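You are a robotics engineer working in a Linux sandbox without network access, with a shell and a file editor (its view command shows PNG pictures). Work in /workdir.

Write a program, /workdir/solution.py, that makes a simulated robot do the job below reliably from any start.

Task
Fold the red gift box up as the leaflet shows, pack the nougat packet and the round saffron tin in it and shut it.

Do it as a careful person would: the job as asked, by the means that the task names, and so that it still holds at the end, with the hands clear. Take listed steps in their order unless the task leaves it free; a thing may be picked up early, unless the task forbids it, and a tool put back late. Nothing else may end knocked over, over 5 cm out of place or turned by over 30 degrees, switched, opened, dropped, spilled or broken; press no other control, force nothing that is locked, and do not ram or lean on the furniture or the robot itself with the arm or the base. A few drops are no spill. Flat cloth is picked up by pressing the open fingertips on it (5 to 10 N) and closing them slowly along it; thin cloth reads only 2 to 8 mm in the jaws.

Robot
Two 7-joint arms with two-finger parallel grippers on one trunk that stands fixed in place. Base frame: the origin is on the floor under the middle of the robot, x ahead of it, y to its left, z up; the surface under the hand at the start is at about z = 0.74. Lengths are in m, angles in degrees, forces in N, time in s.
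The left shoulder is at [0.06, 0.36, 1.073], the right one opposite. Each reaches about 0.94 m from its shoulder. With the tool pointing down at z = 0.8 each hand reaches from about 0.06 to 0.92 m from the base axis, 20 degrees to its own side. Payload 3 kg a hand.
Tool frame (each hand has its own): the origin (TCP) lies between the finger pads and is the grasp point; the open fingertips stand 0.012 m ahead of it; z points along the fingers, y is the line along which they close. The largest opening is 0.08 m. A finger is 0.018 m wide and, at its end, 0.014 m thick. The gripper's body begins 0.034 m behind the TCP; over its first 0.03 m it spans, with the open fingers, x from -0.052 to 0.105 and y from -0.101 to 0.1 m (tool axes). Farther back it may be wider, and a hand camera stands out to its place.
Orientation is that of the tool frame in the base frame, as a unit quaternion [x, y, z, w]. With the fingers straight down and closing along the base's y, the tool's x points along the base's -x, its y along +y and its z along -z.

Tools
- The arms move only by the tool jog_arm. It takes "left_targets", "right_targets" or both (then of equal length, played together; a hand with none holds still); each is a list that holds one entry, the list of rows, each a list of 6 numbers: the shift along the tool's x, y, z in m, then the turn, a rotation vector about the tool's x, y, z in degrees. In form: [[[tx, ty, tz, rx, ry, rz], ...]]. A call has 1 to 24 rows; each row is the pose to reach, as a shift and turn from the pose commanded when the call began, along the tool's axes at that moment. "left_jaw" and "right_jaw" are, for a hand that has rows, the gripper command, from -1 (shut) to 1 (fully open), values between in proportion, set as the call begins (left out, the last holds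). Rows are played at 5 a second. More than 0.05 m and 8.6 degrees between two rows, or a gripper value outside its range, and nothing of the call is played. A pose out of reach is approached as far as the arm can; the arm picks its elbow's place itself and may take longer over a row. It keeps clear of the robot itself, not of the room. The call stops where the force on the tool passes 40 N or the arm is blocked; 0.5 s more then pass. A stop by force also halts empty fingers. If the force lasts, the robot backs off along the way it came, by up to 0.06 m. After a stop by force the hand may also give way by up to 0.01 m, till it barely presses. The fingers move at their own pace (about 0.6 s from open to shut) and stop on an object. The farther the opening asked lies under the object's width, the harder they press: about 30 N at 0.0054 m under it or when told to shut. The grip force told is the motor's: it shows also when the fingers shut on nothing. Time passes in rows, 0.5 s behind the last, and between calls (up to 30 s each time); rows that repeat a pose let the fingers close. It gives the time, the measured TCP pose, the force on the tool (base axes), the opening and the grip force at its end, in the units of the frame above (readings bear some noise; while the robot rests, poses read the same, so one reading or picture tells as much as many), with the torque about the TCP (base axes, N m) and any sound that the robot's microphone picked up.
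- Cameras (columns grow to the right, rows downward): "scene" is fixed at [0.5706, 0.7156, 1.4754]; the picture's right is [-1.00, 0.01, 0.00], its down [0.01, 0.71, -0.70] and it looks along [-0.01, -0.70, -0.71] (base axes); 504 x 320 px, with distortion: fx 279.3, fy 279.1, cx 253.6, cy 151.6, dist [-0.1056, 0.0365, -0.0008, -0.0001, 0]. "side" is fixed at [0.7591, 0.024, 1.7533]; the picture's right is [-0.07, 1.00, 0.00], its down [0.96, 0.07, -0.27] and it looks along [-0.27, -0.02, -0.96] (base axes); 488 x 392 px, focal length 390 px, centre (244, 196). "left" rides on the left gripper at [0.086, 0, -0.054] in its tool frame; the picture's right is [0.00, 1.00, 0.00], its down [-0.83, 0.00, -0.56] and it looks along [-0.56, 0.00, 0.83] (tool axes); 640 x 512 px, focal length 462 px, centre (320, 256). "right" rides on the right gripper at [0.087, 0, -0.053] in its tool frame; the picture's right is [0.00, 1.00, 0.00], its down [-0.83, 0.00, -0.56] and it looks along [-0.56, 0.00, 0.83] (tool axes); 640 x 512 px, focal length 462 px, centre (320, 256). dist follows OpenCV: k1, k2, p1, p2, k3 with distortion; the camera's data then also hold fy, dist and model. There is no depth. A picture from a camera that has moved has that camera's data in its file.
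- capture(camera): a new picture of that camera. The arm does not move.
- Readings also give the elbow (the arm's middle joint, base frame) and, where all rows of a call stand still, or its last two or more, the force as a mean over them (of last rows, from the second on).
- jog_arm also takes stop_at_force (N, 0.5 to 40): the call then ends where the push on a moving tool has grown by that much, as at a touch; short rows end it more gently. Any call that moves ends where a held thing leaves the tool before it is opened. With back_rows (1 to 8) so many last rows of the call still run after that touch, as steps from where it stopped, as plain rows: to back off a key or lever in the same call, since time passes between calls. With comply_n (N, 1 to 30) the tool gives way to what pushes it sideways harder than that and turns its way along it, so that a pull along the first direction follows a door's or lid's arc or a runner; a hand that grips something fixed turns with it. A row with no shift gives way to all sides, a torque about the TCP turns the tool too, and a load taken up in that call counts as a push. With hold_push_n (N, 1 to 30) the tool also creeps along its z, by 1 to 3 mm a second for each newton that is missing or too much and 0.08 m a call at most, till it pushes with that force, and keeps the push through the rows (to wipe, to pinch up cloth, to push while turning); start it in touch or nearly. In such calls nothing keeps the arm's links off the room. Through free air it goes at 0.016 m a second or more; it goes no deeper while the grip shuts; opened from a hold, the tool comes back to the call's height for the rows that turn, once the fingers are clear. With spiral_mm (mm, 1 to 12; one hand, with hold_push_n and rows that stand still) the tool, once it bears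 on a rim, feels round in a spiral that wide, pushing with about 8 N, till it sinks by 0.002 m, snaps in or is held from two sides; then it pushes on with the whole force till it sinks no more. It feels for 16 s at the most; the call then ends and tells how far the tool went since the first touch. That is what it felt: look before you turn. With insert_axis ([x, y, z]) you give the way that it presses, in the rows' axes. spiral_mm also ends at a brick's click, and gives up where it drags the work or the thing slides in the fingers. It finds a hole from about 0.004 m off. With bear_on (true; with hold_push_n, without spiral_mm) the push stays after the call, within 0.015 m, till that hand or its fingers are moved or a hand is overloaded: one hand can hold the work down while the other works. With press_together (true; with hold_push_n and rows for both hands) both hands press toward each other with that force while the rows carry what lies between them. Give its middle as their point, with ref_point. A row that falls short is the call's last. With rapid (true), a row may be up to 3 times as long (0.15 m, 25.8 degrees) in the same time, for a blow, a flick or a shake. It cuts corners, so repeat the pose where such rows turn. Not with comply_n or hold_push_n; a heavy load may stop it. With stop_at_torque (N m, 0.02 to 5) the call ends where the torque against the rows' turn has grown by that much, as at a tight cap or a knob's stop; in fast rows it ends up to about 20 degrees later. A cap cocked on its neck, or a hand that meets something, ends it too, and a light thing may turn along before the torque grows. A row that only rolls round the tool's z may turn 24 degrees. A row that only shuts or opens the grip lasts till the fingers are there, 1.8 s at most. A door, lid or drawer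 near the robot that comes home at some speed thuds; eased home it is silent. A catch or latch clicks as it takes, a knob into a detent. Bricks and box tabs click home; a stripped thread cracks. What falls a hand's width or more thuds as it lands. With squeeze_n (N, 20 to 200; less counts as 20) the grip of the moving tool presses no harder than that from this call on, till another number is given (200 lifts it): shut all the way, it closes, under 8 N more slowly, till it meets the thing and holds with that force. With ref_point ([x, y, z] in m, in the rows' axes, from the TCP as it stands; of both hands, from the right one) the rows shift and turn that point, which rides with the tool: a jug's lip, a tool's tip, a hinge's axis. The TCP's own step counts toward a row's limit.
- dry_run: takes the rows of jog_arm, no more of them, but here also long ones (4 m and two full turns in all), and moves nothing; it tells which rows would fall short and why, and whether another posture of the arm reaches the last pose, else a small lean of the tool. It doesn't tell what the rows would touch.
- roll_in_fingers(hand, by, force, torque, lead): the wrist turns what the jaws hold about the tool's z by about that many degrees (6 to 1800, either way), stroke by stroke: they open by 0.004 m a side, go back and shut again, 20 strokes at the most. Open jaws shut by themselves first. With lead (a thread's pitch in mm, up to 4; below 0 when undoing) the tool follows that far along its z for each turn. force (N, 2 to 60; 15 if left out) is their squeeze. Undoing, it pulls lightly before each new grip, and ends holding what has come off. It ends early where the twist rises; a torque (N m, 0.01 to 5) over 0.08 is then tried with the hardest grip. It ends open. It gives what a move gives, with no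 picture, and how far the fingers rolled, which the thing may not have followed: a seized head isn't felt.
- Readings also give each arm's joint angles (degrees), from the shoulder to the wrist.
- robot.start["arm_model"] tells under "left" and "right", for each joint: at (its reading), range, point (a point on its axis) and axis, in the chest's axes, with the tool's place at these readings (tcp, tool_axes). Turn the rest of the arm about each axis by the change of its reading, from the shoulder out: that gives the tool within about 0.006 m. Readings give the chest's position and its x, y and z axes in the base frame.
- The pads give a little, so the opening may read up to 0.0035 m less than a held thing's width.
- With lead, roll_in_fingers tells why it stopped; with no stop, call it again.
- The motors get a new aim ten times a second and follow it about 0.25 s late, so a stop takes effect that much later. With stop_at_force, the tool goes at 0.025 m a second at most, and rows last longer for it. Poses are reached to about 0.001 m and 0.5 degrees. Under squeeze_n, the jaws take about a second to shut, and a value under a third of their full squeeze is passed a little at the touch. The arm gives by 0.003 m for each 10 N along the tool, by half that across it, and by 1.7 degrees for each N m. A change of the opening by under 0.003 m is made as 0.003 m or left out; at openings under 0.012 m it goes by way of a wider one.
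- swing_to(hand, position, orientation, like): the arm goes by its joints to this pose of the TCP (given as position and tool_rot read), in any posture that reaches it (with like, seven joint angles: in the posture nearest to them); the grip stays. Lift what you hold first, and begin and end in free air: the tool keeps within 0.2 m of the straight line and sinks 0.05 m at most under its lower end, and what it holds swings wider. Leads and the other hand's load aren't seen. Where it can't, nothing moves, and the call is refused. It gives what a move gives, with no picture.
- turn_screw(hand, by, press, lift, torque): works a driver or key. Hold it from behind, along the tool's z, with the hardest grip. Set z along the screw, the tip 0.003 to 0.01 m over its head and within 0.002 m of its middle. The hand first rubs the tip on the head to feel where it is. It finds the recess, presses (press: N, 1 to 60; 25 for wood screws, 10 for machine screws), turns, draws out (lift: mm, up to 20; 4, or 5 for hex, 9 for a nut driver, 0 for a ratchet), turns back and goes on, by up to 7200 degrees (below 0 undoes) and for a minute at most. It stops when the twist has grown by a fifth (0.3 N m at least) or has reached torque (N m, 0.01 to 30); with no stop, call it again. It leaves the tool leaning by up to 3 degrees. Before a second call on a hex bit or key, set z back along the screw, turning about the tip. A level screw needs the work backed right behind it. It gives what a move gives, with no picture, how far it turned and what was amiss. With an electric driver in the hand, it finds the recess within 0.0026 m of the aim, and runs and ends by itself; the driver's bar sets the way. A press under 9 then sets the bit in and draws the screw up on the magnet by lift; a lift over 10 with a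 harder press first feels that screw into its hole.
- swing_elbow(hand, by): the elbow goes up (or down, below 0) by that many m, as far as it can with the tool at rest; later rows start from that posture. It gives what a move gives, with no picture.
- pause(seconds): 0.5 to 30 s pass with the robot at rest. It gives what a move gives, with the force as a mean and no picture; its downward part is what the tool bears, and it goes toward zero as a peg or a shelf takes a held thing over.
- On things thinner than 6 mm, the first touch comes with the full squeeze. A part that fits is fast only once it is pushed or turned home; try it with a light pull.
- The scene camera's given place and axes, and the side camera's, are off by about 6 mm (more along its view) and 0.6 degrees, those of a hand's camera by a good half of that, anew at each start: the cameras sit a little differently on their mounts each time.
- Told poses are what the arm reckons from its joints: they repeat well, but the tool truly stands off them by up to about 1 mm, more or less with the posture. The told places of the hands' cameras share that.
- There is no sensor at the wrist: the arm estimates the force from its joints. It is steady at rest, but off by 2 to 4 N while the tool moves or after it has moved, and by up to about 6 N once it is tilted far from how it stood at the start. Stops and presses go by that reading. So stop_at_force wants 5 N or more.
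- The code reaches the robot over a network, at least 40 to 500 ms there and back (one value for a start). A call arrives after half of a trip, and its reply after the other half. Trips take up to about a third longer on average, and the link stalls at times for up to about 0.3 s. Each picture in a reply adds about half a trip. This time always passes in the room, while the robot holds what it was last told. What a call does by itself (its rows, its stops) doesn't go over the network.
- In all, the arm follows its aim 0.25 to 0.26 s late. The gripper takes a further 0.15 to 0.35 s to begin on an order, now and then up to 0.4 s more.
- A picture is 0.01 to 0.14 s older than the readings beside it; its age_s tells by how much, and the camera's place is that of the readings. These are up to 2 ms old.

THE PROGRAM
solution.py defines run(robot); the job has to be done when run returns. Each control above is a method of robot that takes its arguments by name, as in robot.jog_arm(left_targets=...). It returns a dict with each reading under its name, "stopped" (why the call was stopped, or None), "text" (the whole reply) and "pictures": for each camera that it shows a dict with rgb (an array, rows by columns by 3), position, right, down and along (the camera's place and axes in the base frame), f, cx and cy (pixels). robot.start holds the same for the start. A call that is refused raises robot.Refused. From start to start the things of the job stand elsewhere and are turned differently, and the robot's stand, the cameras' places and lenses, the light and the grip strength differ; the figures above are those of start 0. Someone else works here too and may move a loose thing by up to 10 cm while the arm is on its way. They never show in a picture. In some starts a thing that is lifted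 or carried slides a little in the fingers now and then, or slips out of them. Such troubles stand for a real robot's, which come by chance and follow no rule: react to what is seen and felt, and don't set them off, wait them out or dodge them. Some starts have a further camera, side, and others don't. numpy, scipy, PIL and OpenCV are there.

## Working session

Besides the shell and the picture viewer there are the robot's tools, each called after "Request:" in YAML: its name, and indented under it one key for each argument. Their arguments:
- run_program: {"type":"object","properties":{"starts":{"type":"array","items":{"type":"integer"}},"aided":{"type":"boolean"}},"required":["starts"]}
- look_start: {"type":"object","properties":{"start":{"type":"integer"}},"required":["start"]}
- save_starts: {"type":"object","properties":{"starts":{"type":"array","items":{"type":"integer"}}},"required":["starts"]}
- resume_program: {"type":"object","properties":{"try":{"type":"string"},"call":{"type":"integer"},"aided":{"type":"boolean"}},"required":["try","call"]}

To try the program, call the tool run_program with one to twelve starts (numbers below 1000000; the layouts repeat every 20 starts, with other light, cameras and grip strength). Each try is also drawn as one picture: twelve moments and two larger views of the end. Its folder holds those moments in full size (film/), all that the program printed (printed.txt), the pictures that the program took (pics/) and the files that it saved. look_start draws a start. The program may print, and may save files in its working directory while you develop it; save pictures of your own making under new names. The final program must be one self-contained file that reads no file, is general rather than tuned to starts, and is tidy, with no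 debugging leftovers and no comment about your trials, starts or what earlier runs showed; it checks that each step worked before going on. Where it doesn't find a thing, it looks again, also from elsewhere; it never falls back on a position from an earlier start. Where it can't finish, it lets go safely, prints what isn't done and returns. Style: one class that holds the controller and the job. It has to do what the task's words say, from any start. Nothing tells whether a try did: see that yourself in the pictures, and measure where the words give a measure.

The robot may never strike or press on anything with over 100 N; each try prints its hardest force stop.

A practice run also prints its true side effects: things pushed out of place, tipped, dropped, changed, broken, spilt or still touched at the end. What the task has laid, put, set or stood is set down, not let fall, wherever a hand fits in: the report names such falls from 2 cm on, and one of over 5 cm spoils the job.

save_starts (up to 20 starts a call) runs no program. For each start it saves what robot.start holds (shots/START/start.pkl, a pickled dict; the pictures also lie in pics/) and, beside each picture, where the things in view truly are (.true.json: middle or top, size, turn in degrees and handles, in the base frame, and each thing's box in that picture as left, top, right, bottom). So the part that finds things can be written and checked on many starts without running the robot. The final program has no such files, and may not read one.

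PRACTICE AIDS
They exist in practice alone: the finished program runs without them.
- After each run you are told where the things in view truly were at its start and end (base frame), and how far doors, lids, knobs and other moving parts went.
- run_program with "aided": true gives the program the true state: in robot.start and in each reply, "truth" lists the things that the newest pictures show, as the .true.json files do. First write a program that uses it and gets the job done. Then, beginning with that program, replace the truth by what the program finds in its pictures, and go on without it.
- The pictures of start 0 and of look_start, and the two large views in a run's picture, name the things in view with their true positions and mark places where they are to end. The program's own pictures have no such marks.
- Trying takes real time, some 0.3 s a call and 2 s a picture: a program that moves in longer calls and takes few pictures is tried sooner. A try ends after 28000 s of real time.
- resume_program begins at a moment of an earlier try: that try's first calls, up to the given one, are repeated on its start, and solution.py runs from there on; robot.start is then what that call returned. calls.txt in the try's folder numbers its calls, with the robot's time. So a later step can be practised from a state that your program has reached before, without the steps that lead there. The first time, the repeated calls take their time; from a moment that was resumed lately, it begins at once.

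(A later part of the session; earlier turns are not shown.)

Request:
run_program:
  starts: [308,309,310,311,312,313,314,315,316,317,318,319]

```text
start 308: the program ran to its end; ended at 915 s after 483 calls; force stops 0; side effects: none; picture: runs/117_start308/film.png
truly, at the start (base frame, m): red gift box middle [0.465, 0.233, 0.741], turned -112.0 degrees; nougat packet middle [0.464, -0.085, 0.759], turned 62.0 degrees; red gift box inside top [0.469, 0.231, 0.742], turned -112.0 degrees; round saffron tin middle [0.552, -0.125, 0.758], turned 74.0 degrees; gift board middle [0.505, -0.103, 0.744], turned 66.0 degrees; red gift box left inner wall middle [0.533, 0.403, 0.741], turned to 0.0 degrees (shut 90.0, open 0.0); red gift box left wall top middle [0.521, 0.372, 0.741], turned to 0.0 degrees (shut 90.0, open 0.0); red gift box left outer wall middle [0.509, 0.341, 0.741], turned to -0.0 degrees (shut 90.0, open 0.0); red gift box left back ear middle [0.584, 0.301, 0.741], turned to 0.0 degrees (shut 90.0, open 0.0); red gift box left front ear middle [0.426, 0.365, 0.741], turned to -0.0 degrees (shut 90.0, open 0.0); red gift box left lid wing middle [0.664, 0.261, 0.741], turned to 0.0 degrees (shut 90.0, open 0.0); red gift box right inner wall middle [0.396, 0.063, 0.741], turned to 0.0 degrees (shut 90.0, open 0.0); red gift box back wall middle [0.546, 0.2, 0.741], turned to -0.0 degrees (shut 90.0, open 0.0); red gift box right back ear middle [0.504, 0.101, 0.741], turned to 0.0 degrees (shut 90.0, open 0.0); red gift box right wall top middle [0.409, 0.093, 0.741], turned to 0.0 degrees (shut 90.0, open 0.0); red gift box right lid wing middle [0.589, 0.074, 0.741], turned to 0.0 degrees (shut 90.0, open 0.0)
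truly, at the end (base frame, m): red gift box middle [0.483, 0.213, 0.741], turned -91.0 degrees; nougat packet middle [0.489, 0.241, 0.752], turned 1.0 degrees; red gift box inside top [0.487, 0.213, 0.742], turned -91.0 degrees; round saffron tin middle [0.482, 0.185, 0.751], turned 73.0 degrees; red gift box left wall top middle [0.484, 0.296, 0.803], turned to 88.8 degrees (shut 90.0, open 0.0); red gift box right wall top middle [0.482, 0.129, 0.803], turned to 88.8 degrees (shut 90.0, open 0.0); red gift box left lid wing middle [0.484, 0.289, 0.778], turned to 92.2 degrees (shut 90.0, open 0.0); red gift box left outer wall middle [0.484, 0.299, 0.772], turned to 89.6 degrees (shut 90.0, open 0.0); red gift box left inner wall middle [0.484, 0.293, 0.773], turned to 90.6 degrees (shut 90.0, open 0.0); red gift box left front ear middle [0.452, 0.296, 0.771], turned to 89.7 degrees (shut 90.0, open 0.0); red gift box lid middle [0.483, 0.213, 0.801], turned to 91.3 degrees (shut 90.0, open 0.0); red gift box right front ear middle [0.451, 0.129, 0.771], turned to 89.5 degrees (shut 90.0, open 0.0); red gift box left back ear middle [0.515, 0.296, 0.77], turned to 89.5 degrees (shut 90.0, open 0.0); red gift box right lid wing middle [0.482, 0.137, 0.778], turned to 93.4 degrees (shut 90.0, open 0.0); red gift box right outer wall middle [0.482, 0.127, 0.772], turned to 89.6 degrees (shut 90.0, open 0.0); red gift box right inner wall middle [0.482, 0.132, 0.773], turned to 90.5 degrees (shut 90.0, open 0.0)
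truly, parts that move: red gift box left inner wall turns from 90 (shut) to 0 (open) degrees: 0 at the start, 0 to 142.2 on the way, 90.6 at the end; red gift box left wall top turns from 90 (shut) to 0 (open) degrees: 0 at the start, -0.4 to 89.3 on the way, 88.8 at the end; red gift box left outer wall turns from 90 (shut) to 0 (open) degrees: -0 at the start, -0.8 to 90.5 on the way, 89.6 at the end; red gift box left back ear turns from 90 (shut) to 0 (open) degrees: 0 at the start, -24 to 156.6 on the way, 89.5 at the end; red gift box left front ear turns from 90 (shut) to 0 (open) degrees: -0 at the start, -18.9 to 166.9 on the way, 89.7 at the end; red gift box left lid wing turns from 90 (shut) to 0 (open) degrees: 0 at the start, 0 to 160.8 on the way, 92.2 at the end; red gift box right inner wall turns from 90 (shut) to 0 (open) degrees: 0 at the start, 0 to 140.7 on the way, 90.5 at the end; red gift box back wall turns from 90 (shut) to 0 (open) degrees: -0 at the start, -0 to 150.5 on the way, 90.9 at the end
The box is folded, packed and shut.

start 309: the program ran to its end; ended at 844 s after 491 calls; force stops 0; side effects: none; picture: runs/117_start309/film.png
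truly, at the start (base frame, m): red gift box middle [0.414, 0.266, 0.741], turned -109.0 degrees; nougat packet middle [0.478, -0.16, 0.759], turned -114.0 degrees; red gift box inside top [0.418, 0.265, 0.742], turned -109.0 degrees; round saffron tin middle [0.386, -0.127, 0.758], turned -102.0 degrees; gift board middle [0.435, -0.145, 0.744], turned -110.0 degrees; red gift box left wall top middle [0.464, 0.408, 0.741], turned to 0.0 degrees (shut 90.0, open 0.0); red gift box left inner wall middle [0.474, 0.439, 0.741], turned to 0.0 degrees (shut 90.0, open 0.0); red gift box left outer wall middle [0.453, 0.377, 0.741], turned to -0.0 degrees (shut 90.0, open 0.0); red gift box left back ear middle [0.531, 0.34, 0.741], turned to 0.0 degrees (shut 90.0, open 0.0); red gift box left front ear middle [0.369, 0.396, 0.741], turned to -0.0 degrees (shut 90.0, open 0.0); red gift box back wall middle [0.497, 0.237, 0.741], turned to -0.0 degrees (shut 90.0, open 0.0); red gift box left lid wing middle [0.612, 0.304, 0.741], turned to 0.0 degrees (shut 90.0, open 0.0); red gift box front wall middle [0.333, 0.294, 0.741], turned to 0.0 degrees (shut 90.0, open 0.0); red gift box right lid wing middle [0.546, 0.114, 0.741], turned to 0.0 degrees (shut 90.0, open 0.0); red gift box lid middle [0.578, 0.209, 0.741], turned to -0.0 degrees (shut 90.0, open 0.0); red gift box right back ear middle [0.46, 0.136, 0.741], turned to 0.0 degrees (shut 90.0, open 0.0)
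truly, at the end (base frame, m): red gift box middle [0.484, 0.212, 0.741], turned -93.0 degrees; nougat packet middle [0.489, 0.244, 0.752], turned 177.0 degrees; red gift box inside top [0.488, 0.212, 0.742], turned -93.0 degrees; round saffron tin middle [0.48, 0.185, 0.751], turned -105.0 degrees; red gift box left wall top middle [0.488, 0.296, 0.803], turned to 89.1 degrees (shut 90.0, open 0.0); red gift box right wall top middle [0.479, 0.129, 0.803], turned to 89.7 degrees (shut 90.0, open 0.0); red gift box left lid wing middle [0.488, 0.29, 0.778], turned to 90.3 degrees (shut 90.0, open 0.0); red gift box left front ear middle [0.457, 0.298, 0.771], turned to 89.5 degrees (shut 90.0, open 0.0); red gift box left outer wall middle [0.489, 0.298, 0.772], turned to 89.6 degrees (shut 90.0, open 0.0); red gift box left inner wall middle [0.488, 0.293, 0.773], turned to 90.2 degrees (shut 90.0, open 0.0); red gift box lid middle [0.484, 0.212, 0.801], turned to 91.1 degrees (shut 90.0, open 0.0); red gift box right front ear middle [0.448, 0.131, 0.771], turned to 89.5 degrees (shut 90.0, open 0.0); red gift box right lid wing middle [0.479, 0.136, 0.778], turned to 91.8 degrees (shut 90.0, open 0.0); red gift box left back ear middle [0.519, 0.294, 0.77], turned to 89.5 degrees (shut 90.0, open 0.0); red gift box right outer wall middle [0.479, 0.127, 0.772], turned to 89.6 degrees (shut 90.0, open 0.0); red gift box right inner wall middle [0.479, 0.132, 0.773], turned to 89.6 degrees (shut 90.0, open 0.0)
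truly, parts that move: red gift box left wall top turns from 90 (shut) to 0 (open) degrees: 0 at the start, -0.4 to 90.2 on the way, 89.1 at the end; red gift box left inner wall turns from 90 (shut) to 0 (open) degrees: 0 at the start, 0 to 140.3 on the way, 90.2 at the end; red gift box left outer wall turns from 90 (shut) to 0 (open) degrees: -0 at the start, -0.5 to 90.5 on the way, 89.6 at the end; red gift box left back ear turns from 90 (shut) to 0 (open) degrees: 0 at the start, -22.1 to 153.2 on the way, 89.5 at the end; red gift box left front ear turns from 90 (shut) to 0 (open) degrees: -0 at the start, -22.7 to 159.6 on the way, 89.5 at the end; red gift box back wall turns from 90 (shut) to 0 (open) degrees: -0 at the start, -0 to 149.8 on the way, 91 at the end; red gift box left lid wing turns from 90 (shut) to 0 (open) degrees: 0 at the start, 0 to 165.1 on the way, 90.3 at the end; red gift box front wall turns from 90 (shut) to 0 (open) degrees: 0 at the start, 0 to 147.3 on the way, 89.4 at the end
The box is folded, packed and shut.

start 310: the program ran to its end; ended at 775 s after 449 calls; force stops 0; side effects: none; picture: runs/117_start310/film.png
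truly, at the start (base frame, m): red gift box middle [0.566, 0.224, 0.741], turned -49.0 degrees; nougat packet middle [0.608, -0.234, 0.759], turned -153.0 degrees; red gift box inside top [0.569, 0.227, 0.742], turned -49.0 degrees; round saffron tin middle [0.558, -0.151, 0.758], turned -141.0 degrees; red gift box back wall middle [0.632, 0.282, 0.741], turned to -0.0 degrees (shut 90.0, open 0.0); red gift box left back ear middle [0.56, 0.362, 0.741], turned to 0.0 degrees (shut 90.0, open 0.0); red gift box left outer wall middle [0.49, 0.313, 0.741], turned to -0.0 degrees (shut 90.0, open 0.0); red gift box front wall middle [0.501, 0.168, 0.741], turned to 0.0 degrees (shut 90.0, open 0.0); red gift box right back ear middle [0.702, 0.199, 0.741], turned to 0.0 degrees (shut 90.0, open 0.0); red gift box lid middle [0.697, 0.338, 0.741], turned to 0.0 degrees (shut 90.0, open 0.0); red gift box right outer wall middle [0.643, 0.136, 0.741], turned to -0.0 degrees (shut 90.0, open 0.0); red gift box left wall top middle [0.468, 0.338, 0.741], turned to 0.0 degrees (shut 90.0, open 0.0); red gift box left front ear middle [0.431, 0.25, 0.741], turned to -0.0 degrees (shut 90.0, open 0.0); red gift box left lid wing middle [0.632, 0.415, 0.741], turned to 0.0 degrees (shut 90.0, open 0.0); red gift box right wall top middle [0.665, 0.111, 0.741], turned to 0.0 degrees (shut 90.0, open 0.0); red gift box left inner wall middle [0.446, 0.363, 0.741], turned to 0.0 degrees (shut 90.0, open 0.0)
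truly, at the end (base frame, m): red gift box middle [0.485, 0.206, 0.741], turned -92.0 degrees; nougat packet middle [0.491, 0.239, 0.752], turned 177.0 degrees; red gift box inside top [0.489, 0.206, 0.742], turned -92.0 degrees; round saffron tin middle [0.483, 0.179, 0.751], turned -144.0 degrees; red gift box left wall top middle [0.488, 0.29, 0.803], turned to 89.6 degrees (shut 90.0, open 0.0); red gift box right wall top middle [0.482, 0.123, 0.803], turned to 89.4 degrees (shut 90.0, open 0.0); red gift box left lid wing middle [0.487, 0.283, 0.778], turned to 91.3 degrees (shut 90.0, open 0.0); red gift box left front ear middle [0.456, 0.291, 0.771], turned to 89.5 degrees (shut 90.0, open 0.0); red gift box left outer wall middle [0.488, 0.292, 0.772], turned to 89.6 degrees (shut 90.0, open 0.0); red gift box left inner wall middle [0.488, 0.287, 0.773], turned to 89.8 degrees (shut 90.0, open 0.0); red gift box lid middle [0.485, 0.206, 0.801], turned to 91.2 degrees (shut 90.0, open 0.0); red gift box right front ear middle [0.45, 0.124, 0.771], turned to 89.6 degrees (shut 90.0, open 0.0); red gift box right lid wing middle [0.482, 0.131, 0.778], turned to 94.1 degrees (shut 90.0, open 0.0); red gift box left back ear middle [0.519, 0.289, 0.77], turned to 89.5 degrees (shut 90.0, open 0.0); red gift box right outer wall middle [0.482, 0.12, 0.772], turned to 89.6 degrees (shut 90.0, open 0.0); red gift box right inner wall middle [0.482, 0.126, 0.773], turned to 89.9 degrees (shut 90.0, open 0.0)
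truly, parts that move: red gift box back wall turns from 90 (shut) to 0 (open) degrees: -0 at the start, -0 to 150.2 on the way, 91 at the end; red gift box left back ear turns from 90 (shut) to 0 (open) degrees: 0 at the start, -23.2 to 156 on the way, 89.5 at the end; red gift box left outer wall turns from 90 (shut) to 0 (open) degrees: -0 at the start, -0.7 to 90.5 on the way, 89.6 at the end; red gift box front wall turns from 90 (shut) to 0 (open) degrees: 0 at the start, 0 to 146.7 on the way, 89.4 at the end; red gift box right back ear turns from 90 (shut) to 0 (open) degrees: 0 at the start, -23.2 to 156.8 on the way, 89.5 at the end; red gift box lid turns from 90 (shut) to 0 (open) degrees: 0 at the start, -21.3 to 91.3 on the way, 91.2 at the end; red gift box right outer wall turns from 90 (shut) to 0 (open) degrees: -0 at the start, -1.2 to 90.4 on the way, 89.6 at the end; red gift box left wall top turns from 90 (shut) to 0 (open) degrees: 0 at the start, -0.4 to 90.7 on the way, 89.6 at the end
The box is folded, packed and shut.

start 311: the program ran to its end; ended at 933 s after 559 calls; force stops 2, the hardest at 40 N; side effects: none; picture: runs/117_start311/film.png
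truly, at the start (base frame, m): red gift box middle [0.454, 0.089, 0.741], turned -99.0 degrees; nougat packet middle [0.375, -0.197, 0.759], turned 15.0 degrees; red gift box inside top [0.458, 0.089, 0.742], turned -99.0 degrees; round saffron tin middle [0.407, -0.289, 0.758], turned 27.0 degrees; red gift box left back ear middle [0.555, 0.183, 0.741], turned to 0.0 degrees (shut 90.0, open 0.0); red gift box left outer wall middle [0.472, 0.205, 0.741], turned to -0.0 degrees (shut 90.0, open 0.0); red gift box left wall top middle [0.477, 0.238, 0.741], turned to 0.0 degrees (shut 90.0, open 0.0); red gift box back wall middle [0.54, 0.076, 0.741], turned to -0.0 degrees (shut 90.0, open 0.0); red gift box left inner wall middle [0.482, 0.27, 0.741], turned to 0.0 degrees (shut 90.0, open 0.0); red gift box left lid wing middle [0.642, 0.162, 0.741], turned to 0.0 degrees (shut 90.0, open 0.0); red gift box left front ear middle [0.387, 0.209, 0.741], turned to -0.0 degrees (shut 90.0, open 0.0); red gift box lid middle [0.625, 0.063, 0.741], turned to 0.0 degrees (shut 90.0, open 0.0); red gift box front wall middle [0.369, 0.103, 0.741], turned to 0.0 degrees (shut 90.0, open 0.0); gift board middle [0.39, -0.24, 0.744], turned 19.0 degrees; red gift box right back ear middle [0.522, -0.031, 0.741], turned to 0.0 degrees (shut 90.0, open 0.0); red gift box right outer wall middle [0.436, -0.026, 0.741], turned to -0.0 degrees (shut 90.0, open 0.0)
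truly, at the end (base frame, m): red gift box middle [0.481, 0.215, 0.741], turned -93.0 degrees; nougat packet middle [0.487, 0.241, 0.752], turned -1.0 degrees; red gift box inside top [0.485, 0.215, 0.742], turned -93.0 degrees; round saffron tin middle [0.477, 0.187, 0.751], turned 25.0 degrees; red gift box left wall top middle [0.485, 0.298, 0.803], turned to 88.7 degrees (shut 90.0, open 0.0); red gift box right wall top middle [0.478, 0.131, 0.803], turned to 88.7 degrees (shut 90.0, open 0.0); red gift box left lid wing middle [0.485, 0.292, 0.778], turned to 90.8 degrees (shut 90.0, open 0.0); red gift box left outer wall middle [0.485, 0.301, 0.772], turned to 89.6 degrees (shut 90.0, open 0.0); red gift box left front ear middle [0.454, 0.3, 0.771], turned to 89.5 degrees (shut 90.0, open 0.0); red gift box left inner wall middle [0.485, 0.295, 0.773], turned to 90.6 degrees (shut 90.0, open 0.0); red gift box lid middle [0.482, 0.215, 0.801], turned to 91.4 degrees (shut 90.0, open 0.0); red gift box right front ear middle [0.446, 0.133, 0.771], turned to 89.5 degrees (shut 90.0, open 0.0); red gift box left back ear middle [0.516, 0.297, 0.77], turned to 89.5 degrees (shut 90.0, open 0.0); red gift box right lid wing middle [0.478, 0.138, 0.778], turned to 92.1 degrees (shut 90.0, open 0.0); red gift box right outer wall middle [0.477, 0.129, 0.772], turned to 89.6 degrees (shut 90.0, open 0.0); red gift box right inner wall middle [0.478, 0.134, 0.773], turned to 90.6 degrees (shut 90.0, open 0.0)
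truly, parts that move: red gift box left back ear turns from 90 (shut) to 0 (open) degrees: 0 at the start, -20.4 to 156.7 on the way, 89.5 at the end; red gift box left outer wall turns from 90 (shut) to 0 (open) degrees: -0 at the start, -0.5 to 90.5 on the way, 89.6 at the end; red gift box left wall top turns from 90 (shut) to 0 (open) degrees: 0 at the start, -0.4 to 89.5 on the way, 88.7 at the end; red gift box back wall turns from 90 (shut) to 0 (open) degrees: -0 at the start, -0.1 to 149.3 on the way, 90.7 at the end; red gift box left inner wall turns from 90 (shut) to 0 (open) degrees: 0 at the start, 0 to 140.7 on the way, 90.6 at the end; red gift box left lid wing turns from 90 (shut) to 0 (open) degrees: 0 at the start, 0 to 160.3 on the way, 90.8 at the end; red gift box left front ear turns from 90 (shut) to 0 (open) degrees: -0 at the start, -14.5 to 161.1 on the way, 89.5 at the end; red gift box lid turns from 90 (shut) to 0 (open) degrees: 0 at the start, -22.6 to 91.5 on the way, 91.4 at the end
The box is folded, packed and shut.

start 312: the program ran to its end; ended at 964 s after 450 calls; force stops 0; side effects: none; picture: runs/117_start312/film.png
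truly, at the start (base frame, m): red gift box middle [0.533, 0.158, 0.741], turned -37.0 degrees; nougat packet middle [0.48, -0.157, 0.759], turned 64.0 degrees; red gift box inside top [0.536, 0.161, 0.742], turned -37.0 degrees; round saffron tin middle [0.57, -0.195, 0.758], turned 76.0 degrees; red gift box left lid wing middle [0.557, 0.358, 0.741], turned to 0.0 degrees (shut 90.0, open 0.0); red gift box lid middle [0.637, 0.296, 0.741], turned to 0.0 degrees (shut 90.0, open 0.0); red gift box tuck flap middle [0.687, 0.363, 0.741], turned to -0.0 degrees (shut 90.0, open 0.0); gift board middle [0.521, -0.175, 0.744], turned 68.0 degrees; red gift box left back ear middle [0.498, 0.291, 0.741], turned to 0.0 degrees (shut 90.0, open 0.0); red gift box back wall middle [0.586, 0.228, 0.741], turned to -0.0 degrees (shut 90.0, open 0.0); red gift box right lid wing middle [0.718, 0.237, 0.741], turned to 0.0 degrees (shut 90.0, open 0.0); red gift box left outer wall middle [0.44, 0.228, 0.741], turned to -0.0 degrees (shut 90.0, open 0.0); red gift box right back ear middle [0.671, 0.162, 0.741], turned to 0.0 degrees (shut 90.0, open 0.0); red gift box left wall top middle [0.413, 0.248, 0.741], turned to 0.0 degrees (shut 90.0, open 0.0); red gift box left inner wall middle [0.387, 0.268, 0.741], turned to 0.0 degrees (shut 90.0, open 0.0); red gift box right outer wall middle [0.627, 0.088, 0.741], turned to -0.0 degrees (shut 90.0, open 0.0)
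truly, at the end (base frame, m): red gift box middle [0.483, 0.213, 0.741], turned -91.0 degrees; nougat packet middle [0.485, 0.246, 0.752], turned -1.0 degrees; red gift box inside top [0.487, 0.213, 0.742], turned -91.0 degrees; round saffron tin middle [0.48, 0.185, 0.751], turned 74.0 degrees; red gift box left wall top middle [0.485, 0.297, 0.803], turned to 96.3 degrees (shut 90.0, open 0.0); red gift box right wall top middle [0.481, 0.13, 0.803], turned to 91.6 degrees (shut 90.0, open 0.0); red gift box left lid wing middle [0.485, 0.289, 0.778], turned to 94.1 degrees (shut 90.0, open 0.0); red gift box left outer wall middle [0.485, 0.299, 0.772], turned to 89.6 degrees (shut 90.0, open 0.0); red gift box left front ear middle [0.453, 0.298, 0.771], turned to 89.5 degrees (shut 90.0, open 0.0); red gift box left inner wall middle [0.485, 0.294, 0.772], turned to 83.0 degrees (shut 90.0, open 0.0); red gift box lid middle [0.483, 0.213, 0.801], turned to 91.4 degrees (shut 90.0, open 0.0); red gift box right front ear middle [0.449, 0.13, 0.771], turned to 89.5 degrees (shut 90.0, open 0.0); red gift box right lid wing middle [0.481, 0.137, 0.778], turned to 93.8 degrees (shut 90.0, open 0.0); red gift box left back ear middle [0.516, 0.296, 0.77], turned to 89.5 degrees (shut 90.0, open 0.0); red gift box right outer wall middle [0.481, 0.127, 0.772], turned to 89.6 degrees (shut 90.0, open 0.0); red gift box right inner wall middle [0.481, 0.132, 0.772], turned to 87.7 degrees (shut 90.0, open 0.0)
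truly, parts that move: red gift box left lid wing turns from 90 (shut) to 0 (open) degrees: 0 at the start, 0 to 162.3 on the way, 94.1 at the end; red gift box lid turns from 90 (shut) to 0 (open) degrees: 0 at the start, -27.5 to 91.5 on the way, 91.4 at the end; red gift box tuck flap turns from 90 (shut) to 0 (open) degrees: -0 at the start, -35.9 to 122 on the way, 88.2 at the end; red gift box left back ear turns from 90 (shut) to 0 (open) degrees: 0 at the start, -23.5 to 155.8 on the way, 89.5 at the end; red gift box back wall turns from 90 (shut) to 0 (open) degrees: -0 at the start, -0 to 150.3 on the way, 90.8 at the end; red gift box right lid wing turns from 90 (shut) to 0 (open) degrees: 0 at the start, 0 to 160.9 on the way, 93.8 at the end; red gift box left outer wall turns from 90 (shut) to 0 (open) degrees: -0 at the start, -0.6 to 90.5 on the way, 89.6 at the end; red gift box right back ear turns from 90 (shut) to 0 (open) degrees: 0 at the start, -23.5 to 155 on the way, 89.5 at the end
The box is folded, packed and shut.

start 313: the program ran to its end; ended at 898 s after 479 calls; force stops 1, the hardest at 40 N; side effects: none; picture: runs/117_start313/film.png
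truly, at the start (base frame, m): red gift box middle [0.472, 0.203, 0.741], turned -7.0 degrees; nougat packet middle [0.494, -0.176, 0.759], turned 118.0 degrees; red gift box inside top [0.473, 0.207, 0.742], turned -7.0 degrees; round saffron tin middle [0.577, -0.124, 0.758], turned 130.0 degrees; red gift box back wall middle [0.483, 0.29, 0.741], turned to -0.0 degrees (shut 90.0, open 0.0); red gift box lid middle [0.494, 0.375, 0.741], turned to 0.0 degrees (shut 90.0, open 0.0); red gift box right back ear middle [0.59, 0.274, 0.741], turned to 0.0 degrees (shut 90.0, open 0.0); red gift box right lid wing middle [0.594, 0.363, 0.741], turned to 0.0 degrees (shut 90.0, open 0.0); gift board middle [0.532, -0.152, 0.744], turned 122.0 degrees; red gift box left back ear middle [0.376, 0.302, 0.741], turned to 0.0 degrees (shut 90.0, open 0.0); red gift box left lid wing middle [0.394, 0.389, 0.741], turned to 0.0 degrees (shut 90.0, open 0.0); red gift box tuck flap middle [0.505, 0.457, 0.741], turned to -0.0 degrees (shut 90.0, open 0.0); red gift box right outer wall middle [0.588, 0.188, 0.741], turned to -0.0 degrees (shut 90.0, open 0.0); red gift box left outer wall middle [0.356, 0.219, 0.741], turned to -0.0 degrees (shut 90.0, open 0.0); red gift box right wall top middle [0.621, 0.184, 0.741], turned to 0.0 degrees (shut 90.0, open 0.0); red gift box left wall top middle [0.323, 0.223, 0.741], turned to 0.0 degrees (shut 90.0, open 0.0)
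truly, at the end (base frame, m): red gift box middle [0.484, 0.216, 0.741], turned -92.0 degrees; nougat packet middle [0.491, 0.246, 0.752], turned 179.0 degrees; red gift box inside top [0.488, 0.216, 0.742], turned -92.0 degrees; round saffron tin middle [0.483, 0.187, 0.751], turned 128.0 degrees; red gift box left wall top middle [0.488, 0.3, 0.803], turned to 92.4 degrees (shut 90.0, open 0.0); red gift box right wall top middle [0.48, 0.132, 0.803], turned to 89.5 degrees (shut 90.0, open 0.0); red gift box left lid wing middle [0.487, 0.292, 0.778], turned to 92.0 degrees (shut 90.0, open 0.0); red gift box left front ear middle [0.456, 0.301, 0.771], turned to 89.5 degrees (shut 90.0, open 0.0); red gift box left outer wall middle [0.488, 0.302, 0.772], turned to 89.6 degrees (shut 90.0, open 0.0); red gift box lid middle [0.484, 0.216, 0.801], turned to 91.5 degrees (shut 90.0, open 0.0); red gift box left inner wall middle [0.487, 0.297, 0.772], turned to 86.9 degrees (shut 90.0, open 0.0); red gift box right front ear middle [0.449, 0.134, 0.771], turned to 89.5 degrees (shut 90.0, open 0.0); red gift box left back ear middle [0.518, 0.298, 0.77], turned to 89.5 degrees (shut 90.0, open 0.0); red gift box right lid wing middle [0.481, 0.139, 0.778], turned to 92.3 degrees (shut 90.0, open 0.0); red gift box right outer wall middle [0.48, 0.13, 0.772], turned to 89.6 degrees (shut 90.0, open 0.0); red gift box right inner wall middle [0.48, 0.135, 0.773], turned to 89.9 degrees (shut 90.0, open 0.0)
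truly, parts that move: red gift box back wall turns from 90 (shut) to 0 (open) degrees: -0 at the start, -0 to 150.8 on the way, 90.7 at the end; red gift box lid turns from 90 (shut) to 0 (open) degrees: 0 at the start, -21.4 to 91.5 on the way, 91.5 at the end; red gift box right back ear turns from 90 (shut) to 0 (open) degrees: 0 at the start, -24.9 to 156.1 on the way, 89.5 at the end; red gift box right lid wing turns from 90 (shut) to 0 (open) degrees: 0 at the start, 0 to 160.6 on the way, 92.3 at the end; red gift box left back ear turns from 90 (shut) to 0 (open) degrees: 0 at the start, -24.9 to 154.9 on the way, 89.5 at the end; red gift box left lid wing turns from 90 (shut) to 0 (open) degrees: 0 at the start, 0 to 159.1 on the way, 92 at the end; red gift box tuck flap turns from 90 (shut) to 0 (open) degrees: -0 at the start, -34.5 to 124 on the way, 88.1 at the end; red gift box right outer wall turns from 90 (shut) to 0 (open) degrees: -0 at the start, -4.9 to 90.5 on the way, 89.6 at the end
The box is folded, packed and shut.

start 314: the program ran to its end; ended at 780 s after 452 calls; force stops 1, the hardest at 40 N; side effects: none; picture: runs/117_start314/film.png
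truly, at the start (base frame, m): red gift box middle [0.456, 0.185, 0.741], turned -59.0 degrees; nougat packet middle [0.544, -0.185, 0.759], turned -59.0 degrees; red gift box inside top [0.46, 0.187, 0.742], turned -59.0 degrees; round saffron tin middle [0.464, -0.24, 0.758], turned -47.0 degrees; red gift box back wall middle [0.531, 0.23, 0.741], turned to -0.0 degrees (shut 90.0, open 0.0); red gift box front wall middle [0.382, 0.141, 0.741], turned to 0.0 degrees (shut 90.0, open 0.0); red gift box right outer wall middle [0.516, 0.085, 0.741], turned to -0.0 degrees (shut 90.0, open 0.0); red gift box left outer wall middle [0.396, 0.286, 0.741], turned to -0.0 degrees (shut 90.0, open 0.0); red gift box right back ear middle [0.585, 0.136, 0.741], turned to 0.0 degrees (shut 90.0, open 0.0); red gift box left back ear middle [0.474, 0.322, 0.741], turned to 0.0 degrees (shut 90.0, open 0.0); red gift box right wall top middle [0.533, 0.056, 0.741], turned to 0.0 degrees (shut 90.0, open 0.0); red gift box lid middle [0.604, 0.274, 0.741], turned to 0.0 degrees (shut 90.0, open 0.0); red gift box right front ear middle [0.438, 0.049, 0.741], turned to -0.0 degrees (shut 90.0, open 0.0); red gift box left wall top middle [0.379, 0.314, 0.741], turned to 0.0 degrees (shut 90.0, open 0.0); red gift box left front ear middle [0.327, 0.234, 0.741], turned to -0.0 degrees (shut 90.0, open 0.0); red gift box right lid wing middle [0.657, 0.188, 0.741], turned to 0.0 degrees (shut 90.0, open 0.0)
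truly, at the end (base frame, m): red gift box middle [0.477, 0.212, 0.741], turned -92.0 degrees; nougat packet middle [0.484, 0.244, 0.752], turned -2.0 degrees; red gift box inside top [0.481, 0.212, 0.742], turned -92.0 degrees; round saffron tin middle [0.475, 0.185, 0.751], turned -49.0 degrees; red gift box left wall top middle [0.481, 0.296, 0.803], turned to 88.5 degrees (shut 90.0, open 0.0); red gift box right wall top middle [0.474, 0.128, 0.803], turned to 89.5 degrees (shut 90.0, open 0.0); red gift box left lid wing middle [0.48, 0.288, 0.778], turned to 93.0 degrees (shut 90.0, open 0.0); red gift box left outer wall middle [0.481, 0.298, 0.772], turned to 89.6 degrees (shut 90.0, open 0.0); red gift box left inner wall middle [0.48, 0.293, 0.773], turned to 90.8 degrees (shut 90.0, open 0.0); red gift box left front ear middle [0.449, 0.297, 0.771], turned to 89.6 degrees (shut 90.0, open 0.0); red gift box lid middle [0.477, 0.212, 0.801], turned to 91.2 degrees (shut 90.0, open 0.0); red gift box right front ear middle [0.442, 0.13, 0.771], turned to 89.5 degrees (shut 90.0, open 0.0); red gift box left back ear middle [0.511, 0.294, 0.77], turned to 89.5 degrees (shut 90.0, open 0.0); red gift box right lid wing middle [0.474, 0.136, 0.778], turned to 93.2 degrees (shut 90.0, open 0.0); red gift box right outer wall middle [0.474, 0.126, 0.772], turned to 89.6 degrees (shut 90.0, open 0.0); red gift box right inner wall middle [0.474, 0.131, 0.773], turned to 89.8 degrees (shut 90.0, open 0.0)
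truly, parts that move: red gift box back wall turns from 90 (shut) to 0 (open) degrees: -0 at the start, -0 to 150.1 on the way, 90.9 at the end; red gift box front wall turns from 90 (shut) to 0 (open) degrees: 0 at the start, 0 to 147 on the way, 89.4 at the end; red gift box right outer wall turns from 90 (shut) to 0 (open) degrees: -0 at the start, -0 to 90.4 on the way, 89.6 at the end; red gift box left outer wall turns from 90 (shut) to 0 (open) degrees: -0 at the start, -0.7 to 90.5 on the way, 89.6 at the end; red gift box right back ear turns from 90 (shut) to 0 (open) degrees: 0 at the start, -22.9 to 154.6 on the way, 89.5 at the end; red gift box left back ear turns from 90 (shut) to 0 (open) degrees: 0 at the start, -22.9 to 156 on the way, 89.5 at the end; red gift box right wall top turns from 90 (shut) to 0 (open) degrees: 0 at the start, -0.4 to 90.7 on the way, 89.5 at the end; red gift box lid turns from 90 (shut) to 0 (open) degrees: 0 at the start, -24.1 to 91.5 on the way, 91.2 at the end
The box is folded, packed and shut.

start 315: the program ran to its end; ended at 829 s after 485 calls; force stops 0; side effects: none; picture: runs/117_start315/film.png
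truly, at the start (base frame, m): red gift box middle [0.44, 0.193, 0.741], turned -81.0 degrees; nougat packet middle [0.409, -0.1, 0.759], turned -32.0 degrees; red gift box inside top [0.444, 0.193, 0.742], turned -81.0 degrees; round saffron tin middle [0.364, -0.186, 0.758], turned -20.0 degrees; red gift box left back ear middle [0.508, 0.313, 0.741], turned to 0.0 degrees (shut 90.0, open 0.0); red gift box left lid wing middle [0.597, 0.318, 0.741], turned to 0.0 degrees (shut 90.0, open 0.0); red gift box left outer wall middle [0.423, 0.309, 0.741], turned to -0.0 degrees (shut 90.0, open 0.0); red gift box back wall middle [0.526, 0.206, 0.741], turned to -0.0 degrees (shut 90.0, open 0.0); red gift box left wall top middle [0.418, 0.341, 0.741], turned to 0.0 degrees (shut 90.0, open 0.0); red gift box right inner wall middle [0.467, 0.012, 0.741], turned to 0.0 degrees (shut 90.0, open 0.0); red gift box left inner wall middle [0.413, 0.374, 0.741], turned to 0.0 degrees (shut 90.0, open 0.0); red gift box lid middle [0.611, 0.219, 0.741], turned to -0.0 degrees (shut 90.0, open 0.0); gift board middle [0.388, -0.14, 0.744], turned -28.0 degrees; red gift box right wall top middle [0.463, 0.044, 0.741], turned to 0.0 degrees (shut 90.0, open 0.0); red gift box right outer wall middle [0.458, 0.077, 0.741], turned to -0.0 degrees (shut 90.0, open 0.0); red gift box tuck flap middle [0.693, 0.231, 0.741], turned to -0.0 degrees (shut 90.0, open 0.0)
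truly, at the end (base frame, m): red gift box middle [0.482, 0.219, 0.741], turned -94.0 degrees; nougat packet middle [0.489, 0.246, 0.752], turned -2.0 degrees; red gift box inside top [0.486, 0.219, 0.742], turned -94.0 degrees; round saffron tin middle [0.479, 0.192, 0.751], turned -24.0 degrees; red gift box left wall top middle [0.487, 0.302, 0.803], turned to 96.2 degrees (shut 90.0, open 0.0); red gift box right wall top middle [0.476, 0.135, 0.803], turned to 93.5 degrees (shut 90.0, open 0.0); red gift box left lid wing middle [0.487, 0.296, 0.778], turned to 90.9 degrees (shut 90.0, open 0.0); red gift box left front ear middle [0.456, 0.304, 0.771], turned to 89.5 degrees (shut 90.0, open 0.0); red gift box left outer wall middle [0.488, 0.305, 0.772], turned to 89.6 degrees (shut 90.0, open 0.0); red gift box left inner wall middle [0.487, 0.3, 0.772], turned to 83.1 degrees (shut 90.0, open 0.0); red gift box lid middle [0.482, 0.219, 0.801], turned to 91.3 degrees (shut 90.0, open 0.0); red gift box right front ear middle [0.445, 0.138, 0.771], turned to 89.5 degrees (shut 90.0, open 0.0); red gift box left back ear middle [0.518, 0.3, 0.77], turned to 89.5 degrees (shut 90.0, open 0.0); red gift box right lid wing middle [0.477, 0.142, 0.778], turned to 91.5 degrees (shut 90.0, open 0.0); red gift box right outer wall middle [0.476, 0.133, 0.772], turned to 89.6 degrees (shut 90.0, open 0.0); red gift box right inner wall middle [0.477, 0.138, 0.772], turned to 85.8 degrees (shut 90.0, open 0.0)
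truly, parts that move: red gift box left back ear turns from 90 (shut) to 0 (open) degrees: 0 at the start, -23.8 to 155.5 on the way, 89.5 at the end; red gift box left lid wing turns from 90 (shut) to 0 (open) degrees: 0 at the start, 0 to 159.7 on the way, 90.9 at the end; red gift box left outer wall turns from 90 (shut) to 0 (open) degrees: -0 at the start, -0.6 to 90.4 on the way, 89.6 at the end; red gift box back wall turns from 90 (shut) to 0 (open) degrees: -0 at the start, -0 to 150.4 on the way, 90.8 at the end; red gift box left wall top turns from 90 (shut) to 0 (open) degrees: 0 at the start, -0.3 to 96.8 on the way, 96.2 at the end; red gift box right inner wall turns from 90 (shut) to 0 (open) degrees: 0 at the start, 0 to 140.3 on the way, 85.8 at the end; red gift box left inner wall turns from 90 (shut) to 0 (open) degrees: 0 at the start, 0 to 140.5 on the way, 83.1 at the end; red gift box lid turns from 90 (shut) to 0 (open) degrees: -0 at the start, -26.6 to 91.5 on the way, 91.3 at the end
The box is folded, packed and shut.

start 316: the program ran to its end; ended at 979 s after 518 calls; force stops 0; side effects: none; picture: runs/117_start316/film.png
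truly, at the start (base frame, m): red gift box middle [0.565, 0.16, 0.741], turned -143.0 degrees; nougat packet middle [0.543, -0.199, 0.759], turned 14.0 degrees; red gift box inside top [0.567, 0.157, 0.742], turned -143.0 degrees; round saffron tin middle [0.572, -0.292, 0.758], turned 26.0 degrees; gift board middle [0.557, -0.242, 0.744], turned 18.0 degrees; red gift box right lid wing middle [0.589, -0.04, 0.741], turned to 0.0 degrees (shut 90.0, open 0.0); red gift box right back ear middle [0.53, 0.026, 0.741], turned to 0.0 degrees (shut 90.0, open 0.0); red gift box front wall middle [0.513, 0.229, 0.741], turned to 0.0 degrees (shut 90.0, open 0.0); red gift box tuck flap middle [0.719, -0.044, 0.741], turned to -0.0 degrees (shut 90.0, open 0.0); red gift box right front ear middle [0.427, 0.163, 0.741], turned to -0.0 degrees (shut 90.0, open 0.0); red gift box lid middle [0.669, 0.022, 0.741], turned to 0.0 degrees (shut 90.0, open 0.0); red gift box right outer wall middle [0.471, 0.089, 0.741], turned to -0.0 degrees (shut 90.0, open 0.0); red gift box left front ear middle [0.6, 0.293, 0.741], turned to -0.0 degrees (shut 90.0, open 0.0); red gift box right wall top middle [0.445, 0.069, 0.741], turned to 0.0 degrees (shut 90.0, open 0.0); red gift box right inner wall middle [0.419, 0.049, 0.741], turned to 0.0 degrees (shut 90.0, open 0.0); red gift box back wall middle [0.617, 0.09, 0.741], turned to -0.0 degrees (shut 90.0, open 0.0)
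truly, at the end (base frame, m): red gift box middle [0.486, 0.213, 0.741], turned -92.0 degrees; nougat packet middle [0.494, 0.245, 0.752], turned -3.0 degrees; red gift box inside top [0.49, 0.213, 0.742], turned -92.0 degrees; round saffron tin middle [0.484, 0.185, 0.751], turned 24.0 degrees; red gift box left wall top middle [0.489, 0.297, 0.803], turned to 92.9 degrees (shut 90.0, open 0.0); red gift box right wall top middle [0.484, 0.13, 0.803], turned to 89.0 degrees (shut 90.0, open 0.0); red gift box left lid wing middle [0.489, 0.29, 0.778], turned to 91.8 degrees (shut 90.0, open 0.0); red gift box left front ear middle [0.457, 0.298, 0.771], turned to 89.5 degrees (shut 90.0, open 0.0); red gift box left outer wall middle [0.489, 0.299, 0.772], turned to 89.6 degrees (shut 90.0, open 0.0); red gift box left inner wall middle [0.489, 0.294, 0.772], turned to 86.5 degrees (shut 90.0, open 0.0); red gift box lid middle [0.487, 0.213, 0.801], turned to 91.5 degrees (shut 90.0, open 0.0); red gift box right front ear middle [0.453, 0.131, 0.771], turned to 89.5 degrees (shut 90.0, open 0.0); red gift box right lid wing middle [0.484, 0.138, 0.778], turned to 94.2 degrees (shut 90.0, open 0.0); red gift box left back ear middle [0.52, 0.296, 0.77], turned to 89.5 degrees (shut 90.0, open 0.0); red gift box right outer wall middle [0.484, 0.127, 0.772], turned to 89.6 degrees (shut 90.0, open 0.0); red gift box right inner wall middle [0.484, 0.133, 0.773], turned to 90.4 degrees (shut 90.0, open 0.0)
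truly, parts that move: red gift box right lid wing turns from 90 (shut) to 0 (open) degrees: 0 at the start, 0 to 163.1 on the way, 94.2 at the end; red gift box right back ear turns from 90 (shut) to 0 (open) degrees: 0 at the start, -23.5 to 155.9 on the way, 89.5 at the end; red gift box front wall turns from 90 (shut) to 0 (open) degrees: 0 at the start, 0 to 146.3 on the way, 89.4 at the end; red gift box tuck flap turns from 90 (shut) to 0 (open) degrees: -0 at the start, -35 to 121.3 on the way, 88.1 at the end; red gift box right front ear turns from 90 (shut) to 0 (open) degrees: -0 at the start, -19.6 to 161 on the way, 89.5 at the end; red gift box lid turns from 90 (shut) to 0 (open) degrees: 0 at the start, -26.6 to 91.5 on the way, 91.5 at the end; red gift box right outer wall turns from 90 (shut) to 0 (open) degrees: -0 at the start, -2.7 to 90.5 on the way, 89.6 at the end; red gift box left front ear turns from 90 (shut) to 0 (open) degrees: -0 at the start, -19.6 to 167.4 on the way, 89.5 at the end
The box is folded, packed and shut.

start 317: the program ran to its end; ended at 1115 s after 544 calls; force stops 0; side effects: none; picture: runs/117_start317/film.png
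truly, at the start (base frame, m): red gift box middle [0.436, 0.295, 0.741], turned -136.0 degrees; nougat packet middle [0.452, -0.044, 0.759], turned 30.0 degrees; red gift box inside top [0.439, 0.292, 0.742], turned -136.0 degrees; round saffron tin middle [0.506, -0.124, 0.758], turned 42.0 degrees; gift board middle [0.477, -0.081, 0.744], turned 34.0 degrees; red gift box right lid wing middle [0.484, 0.1, 0.741], turned to 0.0 degrees (shut 90.0, open 0.0); red gift box front wall middle [0.376, 0.358, 0.741], turned to 0.0 degrees (shut 90.0, open 0.0); red gift box left front ear middle [0.455, 0.432, 0.741], turned to -0.0 degrees (shut 90.0, open 0.0); red gift box left outer wall middle [0.521, 0.376, 0.741], turned to -0.0 degrees (shut 90.0, open 0.0); red gift box left wall top middle [0.545, 0.399, 0.741], turned to 0.0 degrees (shut 90.0, open 0.0); red gift box tuck flap middle [0.614, 0.111, 0.741], turned to -0.0 degrees (shut 90.0, open 0.0); red gift box right back ear middle [0.418, 0.159, 0.741], turned to 0.0 degrees (shut 90.0, open 0.0); red gift box left inner wall middle [0.568, 0.422, 0.741], turned to 0.0 degrees (shut 90.0, open 0.0); red gift box right front ear middle [0.299, 0.282, 0.741], turned to -0.0 degrees (shut 90.0, open 0.0); red gift box back wall middle [0.497, 0.232, 0.741], turned to -0.0 degrees (shut 90.0, open 0.0); red gift box left back ear middle [0.574, 0.309, 0.741], turned to 0.0 degrees (shut 90.0, open 0.0)
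truly, at the end (base frame, m): red gift box middle [0.483, 0.214, 0.741], turned -90.0 degrees; nougat packet middle [0.487, 0.245, 0.752], turned 0.0 degrees; red gift box inside top [0.487, 0.214, 0.742], turned -90.0 degrees; round saffron tin middle [0.482, 0.187, 0.751], turned 42.0 degrees; red gift box left wall top middle [0.483, 0.298, 0.803], turned to 88.7 degrees (shut 90.0, open 0.0); red gift box right wall top middle [0.484, 0.131, 0.803], turned to 89.8 degrees (shut 90.0, open 0.0); red gift box left lid wing middle [0.483, 0.29, 0.778], turned to 93.8 degrees (shut 90.0, open 0.0); red gift box left outer wall middle [0.483, 0.3, 0.772], turned to 89.6 degrees (shut 90.0, open 0.0); red gift box left inner wall middle [0.483, 0.295, 0.773], turned to 90.7 degrees (shut 90.0, open 0.0); red gift box left front ear middle [0.451, 0.298, 0.771], turned to 89.8 degrees (shut 90.0, open 0.0); red gift box lid middle [0.484, 0.214, 0.801], turned to 91.5 degrees (shut 90.0, open 0.0); red gift box right front ear middle [0.452, 0.131, 0.771], turned to 89.5 degrees (shut 90.0, open 0.0); red gift box left back ear middle [0.514, 0.298, 0.77], turned to 89.5 degrees (shut 90.0, open 0.0); red gift box right lid wing middle [0.484, 0.139, 0.778], turned to 94.7 degrees (shut 90.0, open 0.0); red gift box right outer wall middle [0.484, 0.128, 0.772], turned to 89.6 degrees (shut 90.0, open 0.0); red gift box right inner wall middle [0.484, 0.133, 0.773], turned to 89.5 degrees (shut 90.0, open 0.0)
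truly, parts that move: red gift box right lid wing turns from 90 (shut) to 0 (open) degrees: 0 at the start, 0 to 163 on the way, 94.7 at the end; red gift box front wall turns from 90 (shut) to 0 (open) degrees: 0 at the start, 0 to 148.3 on the way, 89.4 at the end; red gift box left front ear turns from 90 (shut) to 0 (open) degrees: -0 at the start, -25.6 to 166.9 on the way, 89.8 at the end; red gift box left outer wall turns from 90 (shut) to 0 (open) degrees: -0 at the start, -0.7 to 90.4 on the way, 89.6 at the end; red gift box left wall top turns from 90 (shut) to 0 (open) degrees: 0 at the start, -0.4 to 89.9 on the way, 88.7 at the end; red gift box tuck flap turns from 90 (shut) to 0 (open) degrees: -0 at the start, -35.5 to 123.6 on the way, 88.1 at the end; red gift box right back ear turns from 90 (shut) to 0 (open) degrees: 0 at the start, -23.3 to 154.5 on the way, 89.5 at the end; red gift box left inner wall turns from 90 (shut) to 0 (open) degrees: 0 at the start, 0 to 139.3 on the way, 90.7 at the end
The box is folded, packed and shut.

start 318: the program ran to its end; ended at 933 s after 484 calls; force stops 0; side effects: none; picture: runs/117_start318/film.png
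truly, at the start (base frame, m): red gift box middle [0.486, 0.177, 0.741], turned -86.0 degrees; nougat packet middle [0.519, -0.282, 0.759], turned -155.0 degrees; red gift box inside top [0.49, 0.177, 0.742], turned -86.0 degrees; round saffron tin middle [0.471, -0.197, 0.758], turned -143.0 degrees; red gift box left back ear middle [0.563, 0.291, 0.741], turned to 0.0 degrees (shut 90.0, open 0.0); red gift box left lid wing middle [0.652, 0.29, 0.741], turned to 0.0 degrees (shut 90.0, open 0.0); gift board middle [0.497, -0.242, 0.744], turned -151.0 degrees; red gift box back wall middle [0.573, 0.183, 0.741], turned to -0.0 degrees (shut 90.0, open 0.0); red gift box left outer wall middle [0.477, 0.293, 0.741], turned to -0.0 degrees (shut 90.0, open 0.0); red gift box lid middle [0.658, 0.189, 0.741], turned to -0.0 degrees (shut 90.0, open 0.0); red gift box left wall top middle [0.475, 0.327, 0.741], turned to 0.0 degrees (shut 90.0, open 0.0); red gift box left inner wall middle [0.473, 0.359, 0.741], turned to 0.0 degrees (shut 90.0, open 0.0); red gift box tuck flap middle [0.741, 0.195, 0.741], turned to -0.0 degrees (shut 90.0, open 0.0); red gift box left front ear middle [0.393, 0.279, 0.741], turned to -0.0 degrees (shut 90.0, open 0.0); red gift box right lid wing middle [0.666, 0.088, 0.741], turned to 0.0 degrees (shut 90.0, open 0.0); red gift box right back ear middle [0.578, 0.075, 0.741], turned to 0.0 degrees (shut 90.0, open 0.0)
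truly, at the end (base frame, m): red gift box middle [0.484, 0.212, 0.741], turned -92.0 degrees; nougat packet middle [0.491, 0.242, 0.752], turned 179.0 degrees; red gift box inside top [0.488, 0.212, 0.742], turned -92.0 degrees; round saffron tin middle [0.482, 0.185, 0.751], turned -144.0 degrees; red gift box left wall top middle [0.487, 0.296, 0.803], turned to 89.9 degrees (shut 90.0, open 0.0); red gift box right wall top middle [0.481, 0.129, 0.803], turned to 89.0 degrees (shut 90.0, open 0.0); red gift box left lid wing middle [0.487, 0.288, 0.778], turned to 93.4 degrees (shut 90.0, open 0.0); red gift box left outer wall middle [0.487, 0.298, 0.772], turned to 89.6 degrees (shut 90.0, open 0.0); red gift box left front ear middle [0.455, 0.297, 0.771], turned to 89.5 degrees (shut 90.0, open 0.0); red gift box left inner wall middle [0.487, 0.293, 0.773], turned to 89.4 degrees (shut 90.0, open 0.0); red gift box lid middle [0.484, 0.212, 0.801], turned to 91.3 degrees (shut 90.0, open 0.0); red gift box right front ear middle [0.449, 0.13, 0.771], turned to 89.5 degrees (shut 90.0, open 0.0); red gift box left back ear middle [0.518, 0.295, 0.77], turned to 89.5 degrees (shut 90.0, open 0.0); red gift box right lid wing middle [0.481, 0.137, 0.778], turned to 94.1 degrees (shut 90.0, open 0.0); red gift box right outer wall middle [0.481, 0.126, 0.772], turned to 89.6 degrees (shut 90.0, open 0.0); red gift box right inner wall middle [0.481, 0.132, 0.773], turned to 90.3 degrees (shut 90.0, open 0.0)
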